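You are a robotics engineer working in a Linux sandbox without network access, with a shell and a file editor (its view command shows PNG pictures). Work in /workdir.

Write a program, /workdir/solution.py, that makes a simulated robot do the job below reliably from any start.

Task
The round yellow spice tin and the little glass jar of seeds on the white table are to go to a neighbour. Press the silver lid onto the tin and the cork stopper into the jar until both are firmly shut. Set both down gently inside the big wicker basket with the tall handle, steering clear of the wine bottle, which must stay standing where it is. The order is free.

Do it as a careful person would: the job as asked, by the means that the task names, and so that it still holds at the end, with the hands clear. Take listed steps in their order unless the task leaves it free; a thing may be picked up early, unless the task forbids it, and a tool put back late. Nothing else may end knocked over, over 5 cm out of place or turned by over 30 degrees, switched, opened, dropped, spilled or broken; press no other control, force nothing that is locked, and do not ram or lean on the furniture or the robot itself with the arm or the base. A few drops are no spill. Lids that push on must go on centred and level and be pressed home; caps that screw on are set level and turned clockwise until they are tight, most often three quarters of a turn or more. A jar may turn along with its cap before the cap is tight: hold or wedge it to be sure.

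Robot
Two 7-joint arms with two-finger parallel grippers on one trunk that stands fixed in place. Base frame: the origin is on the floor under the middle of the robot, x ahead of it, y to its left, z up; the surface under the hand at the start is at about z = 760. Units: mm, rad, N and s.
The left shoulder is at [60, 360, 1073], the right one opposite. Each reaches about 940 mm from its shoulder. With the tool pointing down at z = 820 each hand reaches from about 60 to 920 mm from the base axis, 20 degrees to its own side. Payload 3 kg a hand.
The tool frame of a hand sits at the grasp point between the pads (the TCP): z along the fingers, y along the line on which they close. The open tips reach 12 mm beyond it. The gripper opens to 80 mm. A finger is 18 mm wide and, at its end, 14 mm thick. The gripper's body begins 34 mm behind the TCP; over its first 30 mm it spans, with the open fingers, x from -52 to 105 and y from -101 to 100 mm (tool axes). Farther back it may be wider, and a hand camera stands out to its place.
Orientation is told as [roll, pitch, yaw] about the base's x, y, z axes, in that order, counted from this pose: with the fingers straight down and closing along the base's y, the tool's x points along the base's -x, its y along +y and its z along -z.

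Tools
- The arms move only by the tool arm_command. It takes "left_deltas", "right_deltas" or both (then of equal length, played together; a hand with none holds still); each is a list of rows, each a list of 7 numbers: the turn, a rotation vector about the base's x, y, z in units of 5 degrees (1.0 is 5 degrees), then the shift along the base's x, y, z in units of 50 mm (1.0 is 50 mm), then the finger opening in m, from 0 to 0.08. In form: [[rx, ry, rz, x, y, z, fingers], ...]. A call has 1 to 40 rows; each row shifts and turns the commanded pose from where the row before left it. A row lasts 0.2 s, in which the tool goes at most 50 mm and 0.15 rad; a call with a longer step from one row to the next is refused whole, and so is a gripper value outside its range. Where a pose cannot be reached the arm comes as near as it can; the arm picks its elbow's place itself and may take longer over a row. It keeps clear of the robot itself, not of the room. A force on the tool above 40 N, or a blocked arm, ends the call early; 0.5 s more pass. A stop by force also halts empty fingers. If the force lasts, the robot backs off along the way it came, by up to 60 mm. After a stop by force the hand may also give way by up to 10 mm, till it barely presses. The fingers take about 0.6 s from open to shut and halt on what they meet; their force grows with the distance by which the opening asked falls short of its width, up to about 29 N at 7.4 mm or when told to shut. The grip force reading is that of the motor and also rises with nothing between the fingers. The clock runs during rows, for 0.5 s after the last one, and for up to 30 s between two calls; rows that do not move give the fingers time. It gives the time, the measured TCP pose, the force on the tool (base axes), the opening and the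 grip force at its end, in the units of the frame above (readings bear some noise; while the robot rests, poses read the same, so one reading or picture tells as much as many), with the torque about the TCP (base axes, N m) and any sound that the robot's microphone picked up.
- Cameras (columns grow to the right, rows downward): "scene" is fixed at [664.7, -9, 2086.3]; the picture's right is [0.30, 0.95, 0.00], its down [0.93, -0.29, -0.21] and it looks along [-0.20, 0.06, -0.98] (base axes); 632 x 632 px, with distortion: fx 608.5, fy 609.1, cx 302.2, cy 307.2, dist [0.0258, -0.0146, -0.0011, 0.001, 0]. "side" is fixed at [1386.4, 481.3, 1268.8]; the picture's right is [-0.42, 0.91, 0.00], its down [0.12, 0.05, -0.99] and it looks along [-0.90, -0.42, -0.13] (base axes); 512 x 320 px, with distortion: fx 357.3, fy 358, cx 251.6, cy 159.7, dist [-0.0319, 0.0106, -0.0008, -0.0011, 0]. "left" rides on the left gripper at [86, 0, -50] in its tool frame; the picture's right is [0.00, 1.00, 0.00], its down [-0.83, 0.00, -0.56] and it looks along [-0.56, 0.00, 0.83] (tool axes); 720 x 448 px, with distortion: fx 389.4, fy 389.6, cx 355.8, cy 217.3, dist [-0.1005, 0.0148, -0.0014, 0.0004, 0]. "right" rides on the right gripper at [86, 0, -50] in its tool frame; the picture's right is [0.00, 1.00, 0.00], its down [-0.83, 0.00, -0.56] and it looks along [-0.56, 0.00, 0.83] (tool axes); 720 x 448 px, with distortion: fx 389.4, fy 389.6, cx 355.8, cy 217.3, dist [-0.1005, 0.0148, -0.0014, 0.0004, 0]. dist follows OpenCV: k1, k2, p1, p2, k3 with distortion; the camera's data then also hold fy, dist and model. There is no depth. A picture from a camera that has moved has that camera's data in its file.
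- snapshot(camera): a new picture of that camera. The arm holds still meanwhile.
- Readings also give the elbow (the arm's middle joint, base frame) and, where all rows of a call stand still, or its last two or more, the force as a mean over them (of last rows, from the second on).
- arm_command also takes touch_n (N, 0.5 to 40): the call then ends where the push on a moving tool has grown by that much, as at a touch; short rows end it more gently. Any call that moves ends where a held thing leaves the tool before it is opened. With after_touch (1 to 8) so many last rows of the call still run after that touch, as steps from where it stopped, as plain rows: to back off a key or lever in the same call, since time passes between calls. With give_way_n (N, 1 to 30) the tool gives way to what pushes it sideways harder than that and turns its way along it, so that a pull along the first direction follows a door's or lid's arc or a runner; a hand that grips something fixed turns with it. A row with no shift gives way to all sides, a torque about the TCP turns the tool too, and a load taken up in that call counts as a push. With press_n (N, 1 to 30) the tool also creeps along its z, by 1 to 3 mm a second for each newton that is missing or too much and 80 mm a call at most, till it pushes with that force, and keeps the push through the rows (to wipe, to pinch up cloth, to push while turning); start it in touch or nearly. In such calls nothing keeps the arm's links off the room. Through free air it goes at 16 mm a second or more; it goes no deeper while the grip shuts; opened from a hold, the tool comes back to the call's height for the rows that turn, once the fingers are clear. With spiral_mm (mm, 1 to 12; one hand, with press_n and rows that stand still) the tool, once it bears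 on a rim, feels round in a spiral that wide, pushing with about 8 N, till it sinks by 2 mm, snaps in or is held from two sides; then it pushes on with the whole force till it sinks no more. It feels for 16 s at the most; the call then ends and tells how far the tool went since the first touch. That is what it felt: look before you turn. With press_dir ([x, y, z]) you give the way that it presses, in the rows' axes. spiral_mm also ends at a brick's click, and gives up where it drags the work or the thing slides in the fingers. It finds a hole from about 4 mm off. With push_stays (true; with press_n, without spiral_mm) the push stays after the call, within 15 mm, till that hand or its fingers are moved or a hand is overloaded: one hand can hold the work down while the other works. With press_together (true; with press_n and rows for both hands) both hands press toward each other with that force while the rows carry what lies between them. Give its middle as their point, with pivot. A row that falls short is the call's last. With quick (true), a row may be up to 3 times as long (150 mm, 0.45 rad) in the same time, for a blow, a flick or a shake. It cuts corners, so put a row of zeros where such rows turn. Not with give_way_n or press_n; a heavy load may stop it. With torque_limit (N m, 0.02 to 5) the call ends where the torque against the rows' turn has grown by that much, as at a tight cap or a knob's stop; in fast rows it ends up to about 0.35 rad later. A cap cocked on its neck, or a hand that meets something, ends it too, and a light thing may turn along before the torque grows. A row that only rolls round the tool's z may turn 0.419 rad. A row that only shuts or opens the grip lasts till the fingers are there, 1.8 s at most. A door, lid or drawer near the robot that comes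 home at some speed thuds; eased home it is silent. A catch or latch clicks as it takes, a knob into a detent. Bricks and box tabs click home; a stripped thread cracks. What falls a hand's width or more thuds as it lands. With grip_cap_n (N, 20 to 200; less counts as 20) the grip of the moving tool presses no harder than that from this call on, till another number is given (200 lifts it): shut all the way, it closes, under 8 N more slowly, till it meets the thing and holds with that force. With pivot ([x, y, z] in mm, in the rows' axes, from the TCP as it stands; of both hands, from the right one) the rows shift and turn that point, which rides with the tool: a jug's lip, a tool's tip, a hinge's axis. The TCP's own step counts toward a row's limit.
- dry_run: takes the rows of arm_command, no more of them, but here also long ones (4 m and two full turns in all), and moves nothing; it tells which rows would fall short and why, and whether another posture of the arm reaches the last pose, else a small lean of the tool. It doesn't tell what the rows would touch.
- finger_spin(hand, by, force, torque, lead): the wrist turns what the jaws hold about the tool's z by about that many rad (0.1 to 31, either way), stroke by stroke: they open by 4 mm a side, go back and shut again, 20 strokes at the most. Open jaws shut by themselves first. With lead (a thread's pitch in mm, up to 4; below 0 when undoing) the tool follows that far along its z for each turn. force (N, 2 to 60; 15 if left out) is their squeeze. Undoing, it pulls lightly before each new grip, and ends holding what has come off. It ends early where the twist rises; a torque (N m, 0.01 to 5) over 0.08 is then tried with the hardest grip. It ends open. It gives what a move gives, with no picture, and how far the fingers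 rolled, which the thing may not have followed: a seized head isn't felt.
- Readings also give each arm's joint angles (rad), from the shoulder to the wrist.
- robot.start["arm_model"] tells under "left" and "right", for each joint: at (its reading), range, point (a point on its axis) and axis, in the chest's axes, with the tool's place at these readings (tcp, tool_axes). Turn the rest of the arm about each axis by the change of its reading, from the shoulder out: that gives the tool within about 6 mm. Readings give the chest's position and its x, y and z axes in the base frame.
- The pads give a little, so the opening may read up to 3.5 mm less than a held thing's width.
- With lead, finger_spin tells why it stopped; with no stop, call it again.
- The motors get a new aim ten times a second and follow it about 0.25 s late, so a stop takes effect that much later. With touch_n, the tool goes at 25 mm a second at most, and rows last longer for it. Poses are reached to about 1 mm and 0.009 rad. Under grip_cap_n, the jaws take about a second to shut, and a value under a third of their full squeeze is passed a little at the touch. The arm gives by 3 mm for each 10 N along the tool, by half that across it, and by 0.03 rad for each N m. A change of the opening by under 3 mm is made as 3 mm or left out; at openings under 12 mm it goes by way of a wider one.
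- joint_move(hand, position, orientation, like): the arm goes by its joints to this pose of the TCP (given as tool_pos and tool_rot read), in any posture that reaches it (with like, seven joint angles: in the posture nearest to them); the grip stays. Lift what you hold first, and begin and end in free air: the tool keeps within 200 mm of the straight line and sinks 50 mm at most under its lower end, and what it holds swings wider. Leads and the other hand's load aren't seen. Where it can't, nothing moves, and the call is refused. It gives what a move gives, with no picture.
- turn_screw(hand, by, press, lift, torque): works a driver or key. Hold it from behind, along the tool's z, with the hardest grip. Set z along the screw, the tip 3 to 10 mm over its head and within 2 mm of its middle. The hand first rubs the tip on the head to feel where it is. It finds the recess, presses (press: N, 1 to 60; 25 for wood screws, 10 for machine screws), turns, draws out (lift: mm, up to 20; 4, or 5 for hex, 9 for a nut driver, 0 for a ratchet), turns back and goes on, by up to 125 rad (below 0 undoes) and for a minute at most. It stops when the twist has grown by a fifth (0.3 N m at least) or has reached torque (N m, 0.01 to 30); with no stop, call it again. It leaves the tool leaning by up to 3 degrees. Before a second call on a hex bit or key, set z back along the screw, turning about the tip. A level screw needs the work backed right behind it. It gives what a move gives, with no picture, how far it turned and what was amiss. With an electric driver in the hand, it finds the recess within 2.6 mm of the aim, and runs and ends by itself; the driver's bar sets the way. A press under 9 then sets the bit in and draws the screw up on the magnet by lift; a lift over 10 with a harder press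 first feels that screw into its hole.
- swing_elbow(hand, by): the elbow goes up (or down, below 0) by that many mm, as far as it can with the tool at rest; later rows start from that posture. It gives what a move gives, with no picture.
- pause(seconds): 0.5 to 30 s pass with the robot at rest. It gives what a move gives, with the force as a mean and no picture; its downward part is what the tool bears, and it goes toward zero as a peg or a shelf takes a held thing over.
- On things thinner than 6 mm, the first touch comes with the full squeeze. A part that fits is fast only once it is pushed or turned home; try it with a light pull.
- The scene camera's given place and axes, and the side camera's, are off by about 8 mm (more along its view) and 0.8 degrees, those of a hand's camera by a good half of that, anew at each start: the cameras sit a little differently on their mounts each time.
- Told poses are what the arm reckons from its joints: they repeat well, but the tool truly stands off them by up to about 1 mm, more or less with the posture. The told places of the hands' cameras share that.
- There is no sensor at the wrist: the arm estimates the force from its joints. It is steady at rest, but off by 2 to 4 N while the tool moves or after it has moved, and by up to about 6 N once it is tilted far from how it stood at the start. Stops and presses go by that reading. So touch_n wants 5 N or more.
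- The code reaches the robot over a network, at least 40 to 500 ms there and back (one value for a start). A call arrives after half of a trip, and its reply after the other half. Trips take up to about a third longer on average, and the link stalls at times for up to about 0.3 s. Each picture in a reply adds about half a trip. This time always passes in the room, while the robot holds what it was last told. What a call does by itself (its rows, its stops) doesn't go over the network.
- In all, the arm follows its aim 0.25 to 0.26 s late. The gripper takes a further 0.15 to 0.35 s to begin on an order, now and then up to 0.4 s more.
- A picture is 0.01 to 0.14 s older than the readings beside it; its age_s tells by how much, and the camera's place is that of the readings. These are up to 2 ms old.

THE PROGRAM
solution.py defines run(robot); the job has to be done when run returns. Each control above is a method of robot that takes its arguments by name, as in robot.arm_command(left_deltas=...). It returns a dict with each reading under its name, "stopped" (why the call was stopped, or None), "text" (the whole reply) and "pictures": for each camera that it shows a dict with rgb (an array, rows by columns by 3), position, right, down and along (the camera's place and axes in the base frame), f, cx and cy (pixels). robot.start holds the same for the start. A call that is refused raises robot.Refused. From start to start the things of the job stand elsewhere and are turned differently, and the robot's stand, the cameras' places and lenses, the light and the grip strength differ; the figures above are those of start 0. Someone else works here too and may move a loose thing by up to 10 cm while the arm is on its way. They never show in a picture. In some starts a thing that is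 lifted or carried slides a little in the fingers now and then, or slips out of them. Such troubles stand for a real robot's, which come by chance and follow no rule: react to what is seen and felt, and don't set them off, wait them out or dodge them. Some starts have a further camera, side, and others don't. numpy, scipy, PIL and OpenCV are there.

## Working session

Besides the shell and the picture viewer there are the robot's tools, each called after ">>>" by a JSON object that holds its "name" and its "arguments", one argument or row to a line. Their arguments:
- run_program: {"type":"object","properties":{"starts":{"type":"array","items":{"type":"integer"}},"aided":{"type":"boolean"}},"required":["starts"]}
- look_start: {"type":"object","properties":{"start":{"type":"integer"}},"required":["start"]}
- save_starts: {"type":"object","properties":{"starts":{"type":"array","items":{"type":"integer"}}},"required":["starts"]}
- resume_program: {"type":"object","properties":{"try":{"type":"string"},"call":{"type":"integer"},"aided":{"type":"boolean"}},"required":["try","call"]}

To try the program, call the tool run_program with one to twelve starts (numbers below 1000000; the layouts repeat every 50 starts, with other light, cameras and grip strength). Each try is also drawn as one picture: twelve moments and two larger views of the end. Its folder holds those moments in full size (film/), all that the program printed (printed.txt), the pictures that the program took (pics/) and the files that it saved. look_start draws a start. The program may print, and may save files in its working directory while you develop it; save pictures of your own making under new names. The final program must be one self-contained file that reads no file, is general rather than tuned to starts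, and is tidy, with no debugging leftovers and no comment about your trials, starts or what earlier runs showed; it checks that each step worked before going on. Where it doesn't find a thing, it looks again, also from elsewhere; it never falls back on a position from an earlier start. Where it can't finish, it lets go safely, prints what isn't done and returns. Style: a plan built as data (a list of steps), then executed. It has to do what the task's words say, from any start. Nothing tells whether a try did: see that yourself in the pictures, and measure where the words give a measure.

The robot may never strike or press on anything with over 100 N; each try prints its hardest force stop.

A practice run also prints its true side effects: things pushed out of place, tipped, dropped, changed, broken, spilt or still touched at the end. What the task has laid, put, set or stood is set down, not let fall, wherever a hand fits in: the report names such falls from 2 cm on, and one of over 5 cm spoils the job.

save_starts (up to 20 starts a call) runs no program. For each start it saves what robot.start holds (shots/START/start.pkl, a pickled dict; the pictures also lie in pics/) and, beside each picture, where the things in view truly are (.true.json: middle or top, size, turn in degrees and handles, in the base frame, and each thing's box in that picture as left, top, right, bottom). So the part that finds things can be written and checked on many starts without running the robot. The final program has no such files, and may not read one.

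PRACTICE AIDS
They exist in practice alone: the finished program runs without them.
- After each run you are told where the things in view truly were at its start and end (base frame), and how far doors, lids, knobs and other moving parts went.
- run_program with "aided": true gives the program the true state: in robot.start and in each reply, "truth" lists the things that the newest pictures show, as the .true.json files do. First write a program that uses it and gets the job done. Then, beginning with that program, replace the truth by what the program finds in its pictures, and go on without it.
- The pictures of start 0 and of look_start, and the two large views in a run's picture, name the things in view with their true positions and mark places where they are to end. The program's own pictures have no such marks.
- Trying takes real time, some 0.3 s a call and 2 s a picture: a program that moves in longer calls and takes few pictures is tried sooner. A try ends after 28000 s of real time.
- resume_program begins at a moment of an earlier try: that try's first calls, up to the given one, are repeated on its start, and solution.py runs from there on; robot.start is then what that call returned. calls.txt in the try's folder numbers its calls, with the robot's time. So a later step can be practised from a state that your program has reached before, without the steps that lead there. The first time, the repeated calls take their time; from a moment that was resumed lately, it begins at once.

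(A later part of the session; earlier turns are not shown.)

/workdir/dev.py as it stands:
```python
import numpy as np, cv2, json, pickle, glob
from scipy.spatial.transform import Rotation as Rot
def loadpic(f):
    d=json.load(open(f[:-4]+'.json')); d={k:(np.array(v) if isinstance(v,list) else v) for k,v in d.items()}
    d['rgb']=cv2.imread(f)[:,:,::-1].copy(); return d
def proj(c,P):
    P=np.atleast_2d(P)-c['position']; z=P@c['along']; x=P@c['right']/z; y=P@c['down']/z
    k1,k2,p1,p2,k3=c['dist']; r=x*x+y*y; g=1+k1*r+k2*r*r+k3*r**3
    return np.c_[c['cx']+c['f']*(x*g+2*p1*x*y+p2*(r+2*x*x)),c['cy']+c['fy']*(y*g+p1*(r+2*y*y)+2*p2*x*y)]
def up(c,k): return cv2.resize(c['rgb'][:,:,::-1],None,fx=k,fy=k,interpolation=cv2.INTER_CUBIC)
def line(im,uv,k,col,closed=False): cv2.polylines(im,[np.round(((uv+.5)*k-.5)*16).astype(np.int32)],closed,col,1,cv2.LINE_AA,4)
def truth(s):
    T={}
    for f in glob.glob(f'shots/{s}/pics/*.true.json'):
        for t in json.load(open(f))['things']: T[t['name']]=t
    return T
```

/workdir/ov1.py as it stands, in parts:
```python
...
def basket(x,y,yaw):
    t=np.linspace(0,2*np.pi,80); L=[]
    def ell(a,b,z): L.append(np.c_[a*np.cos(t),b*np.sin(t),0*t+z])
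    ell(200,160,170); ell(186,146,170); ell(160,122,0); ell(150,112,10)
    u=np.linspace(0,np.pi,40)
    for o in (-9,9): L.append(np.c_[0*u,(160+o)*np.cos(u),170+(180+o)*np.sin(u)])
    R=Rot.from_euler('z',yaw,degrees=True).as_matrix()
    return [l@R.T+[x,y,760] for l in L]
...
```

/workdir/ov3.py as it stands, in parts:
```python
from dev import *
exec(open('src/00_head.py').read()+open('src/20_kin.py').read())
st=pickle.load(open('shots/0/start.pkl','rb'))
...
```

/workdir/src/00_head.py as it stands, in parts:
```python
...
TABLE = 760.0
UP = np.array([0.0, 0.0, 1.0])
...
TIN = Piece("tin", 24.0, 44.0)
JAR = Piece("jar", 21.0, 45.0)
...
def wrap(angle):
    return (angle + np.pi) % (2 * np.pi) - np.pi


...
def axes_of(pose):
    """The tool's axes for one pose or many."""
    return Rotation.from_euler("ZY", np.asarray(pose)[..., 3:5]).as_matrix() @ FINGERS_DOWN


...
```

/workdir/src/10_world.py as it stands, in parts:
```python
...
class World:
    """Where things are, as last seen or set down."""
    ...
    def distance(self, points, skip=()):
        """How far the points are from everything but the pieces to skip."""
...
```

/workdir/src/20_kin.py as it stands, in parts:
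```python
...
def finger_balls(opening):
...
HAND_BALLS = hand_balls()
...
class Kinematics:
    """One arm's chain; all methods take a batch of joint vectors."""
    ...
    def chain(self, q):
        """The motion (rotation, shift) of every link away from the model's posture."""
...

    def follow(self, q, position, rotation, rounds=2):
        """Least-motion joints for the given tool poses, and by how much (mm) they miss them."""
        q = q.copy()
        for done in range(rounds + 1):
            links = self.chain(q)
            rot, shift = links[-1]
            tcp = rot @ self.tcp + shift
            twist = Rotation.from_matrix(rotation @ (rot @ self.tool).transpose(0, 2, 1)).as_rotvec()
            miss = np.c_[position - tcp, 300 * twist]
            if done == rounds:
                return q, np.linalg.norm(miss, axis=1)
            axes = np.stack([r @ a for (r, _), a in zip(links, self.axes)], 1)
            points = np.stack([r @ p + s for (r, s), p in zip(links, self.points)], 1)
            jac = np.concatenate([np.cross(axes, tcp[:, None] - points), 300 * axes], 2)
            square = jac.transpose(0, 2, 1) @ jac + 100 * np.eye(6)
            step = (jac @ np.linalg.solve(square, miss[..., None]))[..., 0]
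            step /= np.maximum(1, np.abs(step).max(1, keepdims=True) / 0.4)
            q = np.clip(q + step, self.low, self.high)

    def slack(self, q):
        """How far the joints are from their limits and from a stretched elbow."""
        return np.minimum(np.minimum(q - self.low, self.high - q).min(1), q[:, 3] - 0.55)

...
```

View /workdir/v/m.png

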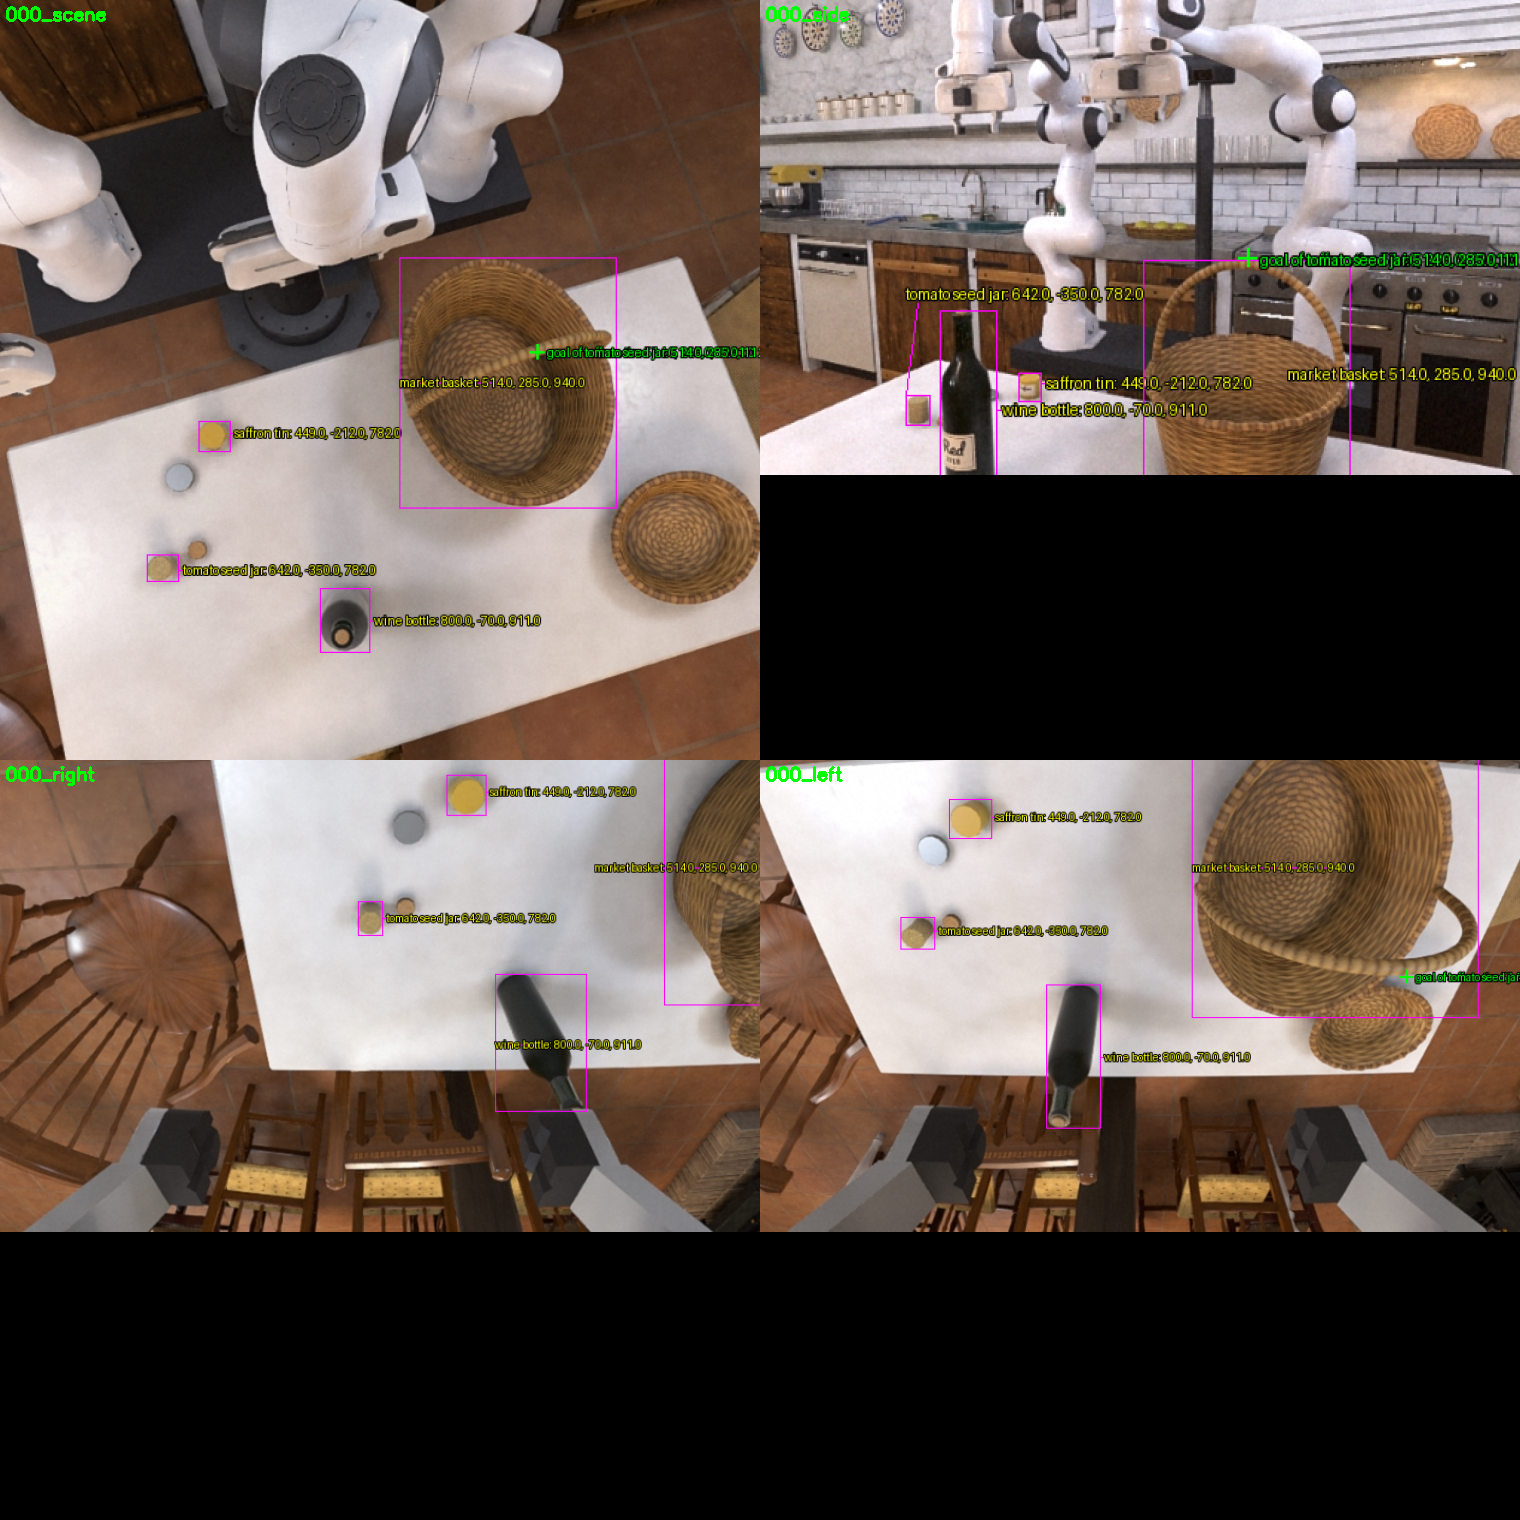

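```bash
cd /workdir && python - <<'E'
import re
s=open('src/20_kin.py').read()
a=s.index('    def follow(self'); b=s.index('    def slack(self')
s=s[:a]+'''    def follow(self, q, poses, rounds=2, lean=None):
        """Least-motion joints for the poses (with that lean of the elbow), and by how much (mm) they miss them."""
        wanted = axes_of(poses)
        for done in range(rounds + 1):
            links = self.chain(q)
            rot, shift = links[-1]
            tcp = rot @ self.tcp + shift
            twist = Rotation.from_matrix(wanted @ (rot @ self.tool).transpose(0, 2, 1)).as_rotvec()
            miss = np.c_[poses[:, :3] - tcp, 300 * twist]
            if done == rounds:
                return q, np.linalg.norm(miss, axis=1)
            axes = np.stack([r @ a for (r, _), a in zip(links, self.axes)], 1)
            points = np.stack([r @ p + s for (r, s), p in zip(links, self.points)], 1)
            jac = np.concatenate([np.cross(axes, tcp[:, None] - points), 300 * axes], 2)
            if lean is not None:
                leaning = np.cross(axes, axes[:, 3:4])[..., 2:] * (np.arange(7) < 3)[:, None]
                jac, miss = np.concatenate([jac, 300 * leaning], 2), np.c_[miss, 300 * (lean - axes[:, 3, 2])]
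            square = jac.transpose(0, 2, 1) @ jac + 100 * np.eye(miss.shape[1])
            step = (jac @ np.linalg.solve(square, miss[..., None]))[..., 0]
            step /= np.maximum(1, np.abs(step).max(1, keepdims=True) / 0.4)
            q = np.clip(q + step, self.low, self.high)

    def posture(self, poses, lean):
        """Joints for the poses with the elbow up, leaning as asked."""
        bearing = np.arctan2(poses[:, 1] - self.points[0, 1], poses[:, 0] - self.points[0, 0])
        q = np.tile([0.0, 0.3, 0.0, 1.8, 0.0, 1.0, 0.0], (len(poses), 1))
        q[:, 0] = -self.flip[1] * bearing
        q[:, 6] = wrap(self.flip[1] * (poses[:, 3] - bearing) + np.pi / 4) - np.pi / 4
        return self.follow(q, poses, 8, lean)[0]

'''+s[b:]
open('src/20_kin.py','w').write(s)
E
cat > t_be.py <<'E'
from dev import *
import sys,time
exec(''.join(open(f'src/{f}.py').read() for f in ('00_head','10_world','20_kin')))
np.set_printoptions(precision=2,suppress=True,linewidth=220)
ZG=38
LO=np.array([-70,-70,-1.1,0,-.6,-.3,-.6,-60,-60.]); HI=np.array([110,70,1.1,.45,.6,1.0,.6,60,60.])
def ways(w,G,half,flip):
    u,v,phi,tau,lean,su,sv,du,dv=G.T; A=w.basket[2]+half*np.pi
    first=su*np.cos(phi)+sv*np.sin(phi)
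    U=np.c_[u,u+45*first*np.cos(phi),u+130*su,u+240*su+du]; V=np.c_[v,v+45*first*np.sin(phi),v+130*sv,v+240*sv+dv]
    c,s=np.cos(A)[:,None],np.sin(A)[:,None]; one=np.ones_like(U)
    return np.stack([w.basket[0]+U*c-V*s,w.basket[1]+U*s+V*c,one*(TABLE+8+ZG+np.array([0,45,130,250])),one*(A+phi+flip*np.pi)[:,None],one*(tau*(1-2*flip))[:,None]],2)
def score(w,K,G,half,flip,balls):
    W=ways(w,G,half,flip); q=K.posture(W[:,0],G[:,4]); room=np.full(len(G),99.); soft=0; slack=room.copy(); missed=0*room
    P=[W[:,0]]+[W[:,i]+(W[:,i+1]-W[:,i])*f for i,n in enumerate((2,3,4)) for f in np.linspace(0,1,n+1)[1:]]
    for p in P:
        q,m=K.follow(q,p,2); C,R=K.balls(q,balls); c=(w.distance(C)-R).min(1); room=np.minimum(room,c); soft=soft+np.exp(-c/4); slack=np.minimum(slack,K.slack(q)); missed=np.maximum(missed,m)
    return -4*np.log(soft)+4-60*np.maximum(.25-slack,0)-2*np.maximum(missed-1,0)-6*G[:,4]**2,room
def search(w,K,rng,bias=0):
    balls=np.vstack([HAND_BALLS,finger_balls(64)]); N=1200
    G=rng.uniform(LO,HI,(N,9)); G[:,7:]*=.3; G[:,6]*=.5; G[:,5]=.2+G[:,3]+rng.normal(0,.15,N); cl=rng.integers(0,4,N)
    S,R=score(w,K,G,cl%2,cl//2,balls); S-=bias*G[:,0]
    for sig in np.geomspace(.14,.025,8):
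        keep=np.concatenate([np.where(cl==c)[0][np.argsort(-S[cl==c])[:6]] for c in range(4)]); keep=keep[np.argsort(-S[keep])]
        par=keep[np.minimum(rng.exponential(9,240).astype(int),len(keep)-1)]
        g=np.clip(G[par]+rng.normal(0,sig,(len(par),9))*(HI-LO),LO,HI); c=cl[par]; s,r=score(w,K,g,c%2,c//2,balls); s-=bias*g[:,0]
        G=np.r_[G[keep],g]; cl=np.r_[cl[keep],c]; S=np.r_[S[keep],s]; R=np.r_[R[keep],r]
    i=S.argmax(); return S[i]+bias*G[i,0],R[i],G[i],cl[i],ways(w,G[i:i+1],cl[i:i+1]%2,cl[i:i+1]//2)[0]
if __name__=='__main__':
  for n in map(int,sys.argv[1:]):
    st=pickle.load(open(f'shots/{n}/start.pkl','rb')); T=truth(n); w=World(); b=T['market basket']; w.basket=np.array([*b['centre'][:2],np.radians(b['yaw'])]); w.bottle=np.array(T['wine bottle']['centre'][:2]); w.shut={TIN,JAR}
    print(n,np.r_[w.basket[:2],b['yaw']].astype(int))
    for h in ('right','left'):
        K=Kinematics(st['arm_model'][h],np.array(st['chest position']),st['chest axes'],h=='right'); rng=np.random.default_rng(0); w.foot={}
        t=time.process_time(); a=search(w,K,rng,.08); t=time.process_time()-t; w.foot[TIN]=a[4][0,:3]-UP*ZG; c=search(w,K,rng)
        print('   ',h[0],'%.1fs  %3.0f %3.0f c%d'%(t,a[0],a[1],a[3]),a[2][:7],'| %3.0f %3.0f c%d'%(c[0],c[1],c[3]),c[2][:7],flush=True)
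E
export OMP_NUM_THREADS=1 OPENBLAS_NUM_THREADS=1; (python t_be.py $(seq 0 19) > /tmp/a.txt &  python t_be.py $(seq 20 39) > /tmp/b.txt; wait); cat /tmp/a.txt /tmp/b.txt
```

```text
0 [ 514  285 -177]
    r 1.1s   19  18 c0 [-13.83  16.78  -0.44   0.24  -0.11   0.94  -0.34] |  22  21 c0 [46.32  7.54  0.52  0.1  -0.02  0.36  0.12]
    l 1.1s   17  18 c0 [ -5.82 -33.61   0.83   0.44   0.     0.71   0.37] |  20  20 c0 [23.95 -2.78  0.93  0.4  -0.5   0.45 -0.09]
1 [518 179  92]
    r 1.0s   24  23 c3 [-29.91  -6.67   0.25   0.39   0.6    0.53  -0.03] |  24  26 c1 [25.07  0.7   0.57  0.28  0.38  0.42 -0.01]
    l 1.0s   20  23 c1 [ 10.98 -14.03   0.68   0.45   0.53   0.63   0.36] |  21  24 c0 [27.69 -2.88 -0.49  0.29 -0.6   0.46 -0.06]
2 [477 250   0]
    r 1.0s   15  16 c2 [-65.17  24.66  -0.65   0.    -0.26  -0.29  -0.16] |  23  21 c1 [28.18 -0.69 -0.56  0.19  0.03  0.45 -0.09]
    l 1.0s   16  20 c1 [ -2.93 -34.04   0.86   0.45   0.12   0.64   0.31] |  19  24 c1 [36.91  6.96  0.71  0.22 -0.44  0.42  0.14]
3 [490 260 125]
    r 1.0s   14  17 c1 [30.94 -0.72  0.38  0.43  0.6   0.4  -0.01] |  15  16 c1 [ 53.99 -35.23  -0.92   0.17   0.56   0.29   0.31]
    l 1.0s   23  25 c2 [-19.64   0.56  -0.26   0.33  -0.37   0.51  -0.06] |  23  24 c2 [23.35  0.02 -0.07  0.18 -0.25  0.26  0.03]
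4 [461 271  -2]
    r 1.0s   16  17 c2 [-62.44 -18.84   0.65   0.     0.08  -0.3   -0.16] |  19  19 c1 [10.31 -1.51  0.08  0.15 -0.16  0.69 -0.03]
    l 0.9s   14  23 c1 [25.68 -4.95  0.64  0.23 -0.47  0.49  0.23] |  12  17 c3 [38.53 -4.63 -0.1   0.12 -0.51  0.16  0.33]
5 [ 640  211 -180]
    r 0.9s   18  17 c0 [-15.57   3.21  -0.04   0.22  -0.14   0.96  -0.13] |  22  22 c0 [36.21  1.44  0.42  0.11 -0.24  0.5   0.14]
    l 1.0s   21  20 c2 [-55.     5.16  -0.28   0.44   0.05   0.84   0.12] |  25  25 c2 [ 5.49  2.57 -0.28  0.28  0.43  0.34  0.12]
6 [490 260 125]
    r 1.0s   15  17 c1 [33.24  2.5   0.44  0.45  0.5   0.43  0.09] |  14  15 c1 [ 51.6  -38.66  -1.09   0.23   0.36   0.34   0.32]
    l 1.0s   23  22 c2 [-11.08   3.47  -0.33   0.34  -0.4    0.42   0.01] |  19  20 c0 [38.09 -3.98 -0.64  0.45 -0.41  0.28 -0.06]
7 [519 177 -85]
    r 1.0s   23  24 c2 [-6.04 -5.34  0.17  0.29  0.57  0.45  0.04] |  20  24 c0 [41.05 15.16  0.76  0.28  0.48  0.31 -0.15]
    l 1.0s   23  24 c3 [ 7.85 -0.73 -0.06  0.24 -0.59  0.34  0.01] |  20  23 c1 [ 50.26 -16.5   -0.69   0.14  -0.56   0.27   0.11]
8 [484 195 -97]
    r 1.0s   26  25 c2 [-16.24  -1.66   0.22   0.33   0.32   0.5   -0.05] |  24  24 c2 [13.19  0.04  0.06  0.22  0.17  0.27  0.15]
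    l 1.0s   21  24 c0 [ 14.58 -11.27   0.7    0.45   0.4    0.58   0.36] |  21  23 c0 [40.03  5.97  0.64  0.25  0.5   0.39  0.18]
9 [529 325  92]
    r 1.0s   22  22 c3 [ 5.17 -4.65  0.32  0.31  0.33  0.37 -0.06] |  21  22 c1 [38.15  6.52  0.53  0.29 -0.05  0.35  0.08]
    l 1.0s   22  22 c1 [20.13 -3.37  0.65  0.44  0.32  0.48  0.2 ] |  21  23 c1 [45.29 10.29  0.53  0.09  0.48  0.36  0.09]
10 [ 462  226 -178]
    r 1.0s   21  20 c0 [ 4.91  1.6  -0.51  0.25  0.09  0.72 -0.15] |  22  22 c0 [39.37  1.72  0.2   0.09 -0.18  0.4   0.05]
    l 1.0s   18  20 c0 [ 7.91 -9.7   0.51  0.45  0.22  0.48  0.24] |  18  23 c0 [39.99 11.49  0.74  0.31 -0.59  0.37  0.11]
11 [472 340  87]
    r 1.0s   26  25 c3 [-7.44 -1.64  0.33  0.33  0.24  0.42 -0.11] |  21  23 c1 [38.62  9.08  0.6   0.26 -0.26  0.38 -0.04]
    l 1.0s   21  21 c1 [17.01 -5.95  0.64  0.45  0.23  0.55  0.22] |  22  22 c1 [39.15  5.55  0.46  0.14  0.42  0.37  0.1 ]
12 [543 376 -88]
    r 1.0s   16  17 c0 [ 52.64 -28.27  -0.89   0.16  -0.32   0.36   0.12] |  16  16 c0 [ 54.29 -29.52  -0.9    0.14  -0.11   0.32   0.16]
    l 1.1s   22  22 c0 [15.41 -7.22  0.66  0.43  0.28  0.56  0.29] |  21  21 c0 [37.51  6.6   0.62  0.36  0.26  0.32  0.01]
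13 [540 260 125]
    r 0.9s   13  15 c1 [36.18 -2.41  0.32  0.45  0.55  0.33  0.08] |  13  14 c1 [46.86  3.75  0.28  0.43  0.39  0.22 -0.01]
    l 1.0s   24  23 c2 [-12.87   3.57  -0.36   0.34  -0.47   0.52   0.13] |  21  22 c2 [13.21 -0.63 -0.18  0.22 -0.38  0.35 -0.06]
14 [565  96 -94]
    r 1.0s   24  26 c2 [-10.57  -3.28   0.23   0.31   0.56   0.46  -0.07] |  22  24 c2 [19.29  1.5   0.12  0.21  0.56  0.26 -0.14]
    l 1.0s   22  23 c0 [22.38 -3.44  0.55  0.45  0.41  0.46  0.17] |  19  22 c1 [38.97 -8.33 -0.6   0.28 -0.6   0.37 -0.04]
15 [590 260 125]
    r 1.0s    6   5 c1 [41.57 -1.45 -0.01  0.42  0.59  0.39 -0.03] |   7   7 c1 [55.11  0.82 -0.06  0.45  0.03  0.29  0.  ]
    l 1.0s   24  25 c2 [-28.71  11.39  -0.33   0.39  -0.52   0.63   0.04] |  25  26 c2 [10.38  0.44 -0.32  0.26 -0.42  0.32  0.15]
16 [540 260 125]
    r 1.0s   14  18 c1 [37.14  1.82  0.36  0.45  0.55  0.38 -0.02] |  10  12 c1 [52.83  3.98  0.19  0.38  0.42  0.25 -0.13]
    l 1.0s   24  23 c2 [-12.87   3.57  -0.36   0.34  -0.47   0.52   0.13] |  21  22 c2 [13.21 -0.63 -0.18  0.22 -0.38  0.35 -0.06]
17 [477 488 -84]
    r 1.0s   -7  -8 c0 [ 79.85 -27.44  -0.74   0.41  -0.1    0.21  -0.08] |  -6  -7 c0 [ 78.51 -26.1   -0.72   0.41   0.08   0.11  -0.04]
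    l 1.0s   15  16 c0 [-68.86 -17.33   0.38   0.44   0.6    1.     0.15] |  21  22 c0 [42.97 -7.28 -0.53  0.1   0.41  0.4  -0.13]
18 [495 196  84]
    r 1.0s   26  24 c3 [-16.94  -3.99   0.2    0.34   0.32   0.51   0.01] |  23  25 c3 [19.75 -0.91  0.17  0.2   0.35  0.26 -0.09]
    l 1.0s   21  22 c1 [17.21 -3.41  0.68  0.42  0.46  0.56  0.22] |  19  22 c1 [48.01 11.63  0.64  0.21  0.47  0.33  0.15]
19 [602 159 -83]
    r 1.0s   19  20 c2 [19.07  3.43 -0.19  0.23  0.56  0.22 -0.06] |  20  22 c0 [ 50.46 -15.06  -0.7    0.1    0.42   0.37  -0.08]
    l 1.0s   20  23 c0 [18.4  -0.28  0.63  0.45  0.6   0.49  0.08] |  21  24 c3 [22.38 -1.53 -0.07  0.2  -0.6   0.26  0.03]
20 [591 275  94]
    r 1.1s   17  17 c2 [-63.95  19.2   -0.62   0.     0.25  -0.3    0.07] |  21  23 c3 [18.77 -1.34 -0.09  0.21  0.6   0.26  0.15]
    l 1.0s   22  23 c1 [16.25 -6.72  0.64  0.45  0.38  0.5   0.21] |  20  20 c1 [33.76  4.12  0.54  0.45  0.25  0.28  0.01]
21 [540 310 125]
    r 1.1s   12  14 c1 [ 50.24 -39.56  -1.1    0.23   0.56   0.35   0.29] |   0   0 c3 [ 34.59 -18.47  -0.07   0.43   0.53   0.02   0.  ]
    l 1.1s   22  25 c2 [-36.09   6.14  -0.37   0.42  -0.57   0.69   0.15] |  24  26 c0 [27.2  -2.11 -0.68  0.29 -0.49  0.38  0.07]
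22 [489 344  91]
    r 1.0s   26  25 c3 [ 1.38 -2.97  0.31  0.29  0.3   0.38 -0.12] |  22  25 c1 [43.1  11.68  0.6   0.15 -0.04  0.35  0.01]
    l 1.0s   15  17 c1 [-47.71 -10.86   0.52   0.45   0.59   0.99   0.01] |  22  23 c1 [26.23 -0.37  0.59  0.18  0.48  0.58  0.22]
23 [617 284  -7]
    r 1.0s   19  19 c1 [42.89 15.15  0.69  0.12 -0.11  0.46  0.04] |  17  17 c1 [52.14 22.44  0.7   0.1   0.32  0.37 -0.  ]
    l 1.0s   24  26 c3 [-9.46 -0.49 -0.21  0.29  0.04  0.51  0.19] |  22  23 c1 [36.2   2.34  0.35  0.11  0.23  0.5   0.11]
24 [575 235  82]
    r 0.9s   26  27 c3 [-13.73  -4.3    0.27   0.32   0.43   0.48  -0.06] |  24  24 c1 [35.12  5.32  0.59  0.25  0.11  0.33 -0.05]
    l 0.9s   15  17 c1 [-34.56 -17.96   0.61   0.45   0.6    1.     0.16] |  23  24 c1 [24.81  0.81  0.65  0.44  0.27  0.39  0.09]
25 [547 462 -91]
    r 1.0s  -14 -15 c0 [ 89.57 -28.02  -0.64   0.41  -0.03   0.2   -0.1 ] | -12 -14 c0 [ 92.73 -29.21  -0.61   0.38   0.01   0.05   0.08]
    l 1.0s   18  18 c0 [-13.73  -1.65   0.18   0.22   0.43   0.92   0.1 ] |  21  20 c0 [31.98 -1.77 -0.23  0.11  0.27  0.49 -0.05]
26 [586 169 -87]
    r 1.0s   21  21 c2 [-4.19  3.94  0.08  0.31  0.6   0.37 -0.11] |  20  23 c0 [43.09 -9.4  -0.56  0.1   0.49  0.42 -0.12]
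    l 1.0s   21  23 c0 [17.23 -3.62  0.64  0.45  0.5   0.53  0.19] |  19  22 c1 [36.55 -3.42 -0.66  0.42 -0.6   0.33 -0.05]
27 [574 181  92]
    r 0.9s   24  25 c3 [ 5.65 -3.55  0.32  0.28  0.6   0.35 -0.11] |  21  24 c1 [41.78 12.71  0.62  0.15  0.42  0.32 -0.07]
    l 1.0s   22  24 c1 [20.52 -4.37  0.58  0.45  0.4   0.51  0.17] |  18  20 c1 [40.79  8.26  0.62  0.36  0.43  0.34  0.07]
28 [589 222  -6]
    r 1.0s   16  14 c3 [-55.1   -5.34  -0.08   0.36  -0.16   0.9    0.09] |  23  22 c1 [35.88 -4.73 -0.64  0.17  0.08  0.42 -0.09]
    l 0.9s   26  24 c3 [-12.05   1.19  -0.22   0.33   0.06   0.44   0.12] |  21  23 c1 [39.28  3.87  0.46  0.11 -0.47  0.35  0.11]
29 [ 517  452 -100]
    r 1.0s    4   2 c0 [ 69.22 -15.84  -0.54   0.4    0.2    0.11   0.06] |   3   2 c0 [ 71.65 -18.98  -0.64   0.4    0.27   0.06   0.07]
    l 1.0s   17  17 c0 [-61.47  -2.34   0.15   0.37   0.47   1.     0.08] |  23  24 c0 [34.37  7.13  0.68  0.31  0.13  0.38  0.09]
30 [546 471  93]
    r 1.0s  -21 -23 c3 [ 94.8  -29.72  -0.63   0.44  -0.12   0.22   0.06] | -21 -23 c3 [104.07 -32.39  -0.57   0.37  -0.13   0.05  -0.07]
    l 1.1s   23  25 c1 [15.71 -5.85  0.67  0.45  0.13  0.55  0.23] |  21  22 c1 [37.72  6.09  0.53  0.16  0.32  0.34  0.1 ]
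31 [512 511 -76]
    r 1.0s  -41 -44 c0 [107.22 -66.61  -0.71   0.36   0.03   0.9   -0.56] | -41 -44 c0 [110.   -65.3   -0.68   0.35   0.02   0.36   0.27]
    l 1.0s   21  21 c0 [22.31  0.97  0.51  0.19  0.43  0.57  0.1 ] |  19  19 c0 [40.62 -9.96 -0.58  0.11  0.37  0.45 -0.1 ]
32 [569 218 178]
    r 1.0s   17  16 c0 [-62.92   3.27  -0.29   0.41  -0.04   1.    -0.22] |  22  23 c0 [33.1  -3.61 -0.44  0.13 -0.05  0.49 -0.08]
    l 0.9s   22  22 c2 [ 2.68 -3.84 -0.33  0.32  0.05  0.28  0.35] |  22  24 c0 [43.57  9.08  0.55  0.09 -0.22  0.41  0.11]
33 [479 261 -95]
    r 1.0s   25  24 c2 [-33.01  -8.47   0.31   0.41   0.44   0.59  -0.08] |  25  27 c2 [10.64 -1.8   0.24  0.24  0.25  0.33 -0.12]
    l 1.0s   22  22 c0 [22.49 -4.67  0.66  0.42  0.36  0.49  0.21] |  20  23 c0 [42.45 12.96  0.72  0.27  0.44  0.37 -0.  ]
34 [540 260 125]
    r 1.0s   15  17 c1 [37.8   1.4   0.35  0.45  0.57  0.27  0.04] |  12  13 c1 [42.47  0.52  0.26  0.45  0.27  0.36  0.09]
    l 1.0s   23  25 c2 [-21.43   2.54  -0.3    0.34  -0.46   0.53   0.18] |  21  23 c2 [16.38 -2.57 -0.12  0.19 -0.38  0.35  0.09]
35 [510 282 -82]
    r 1.0s   23  24 c2 [-3.11 -0.66  0.38  0.34  0.6   0.38 -0.18] |  20  22 c2 [26.84 -2.27 -0.04  0.2   0.44  0.21  0.05]
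    l 1.0s   22  22 c0 [16.6  -5.21  0.66  0.45  0.44  0.51  0.22] |  19  19 c0 [36.26  5.72  0.52  0.41  0.4   0.27  0.02]
36 [516 295 -76]
    r 1.0s   15  17 c3 [-67.34  27.89  -0.7    0.01   0.28  -0.3   -0.01] |  20  22 c2 [20.48  1.82 -0.09  0.22  0.59  0.22 -0.04]
    l 1.0s   21  23 c0 [15.7  -6.    0.66  0.45  0.46  0.53  0.27] |  21  23 c3 [21.14 -1.78 -0.03  0.2  -0.6   0.25  0.06]
37 [540 210 125]
    r 1.0s   12  15 c1 [33.74  3.87  0.41  0.45  0.6   0.47 -0.03] |  10  11 c0 [64.29 16.    0.52  0.27 -0.48  0.18  0.07]
    l 0.9s   25  25 c2 [-4.81  2.34 -0.38  0.32 -0.36  0.44  0.12] |  21  23 c2 [23.58  2.21 -0.05  0.16 -0.28  0.32  0.01]
38 [464 294 -80]
    r 0.9s   24  26 c2 [-4.23 -3.31  0.21  0.29  0.58  0.43  0.02] |  21  22 c0 [43.   -8.28 -0.54  0.11  0.37  0.38 -0.14]
    l 1.0s   21  21 c0 [12.48 -8.74  0.61  0.45  0.43  0.59  0.26] |  19  20 c0 [30.49  2.33  0.52  0.39  0.42  0.4   0.1 ]
39 [540 260 125]
    r 1.0s   13  17 c1 [36.95  1.34  0.34  0.45  0.53  0.4   0.  ] |  10  12 c1 [52.83  3.98  0.19  0.38  0.42  0.25 -0.13]
    l 1.0s   24  23 c2 [-12.87   3.57  -0.36   0.34  -0.47   0.52   0.13] |  21  22 c2 [13.21 -0.63 -0.18  0.22 -0.38  0.35 -0.06]
```

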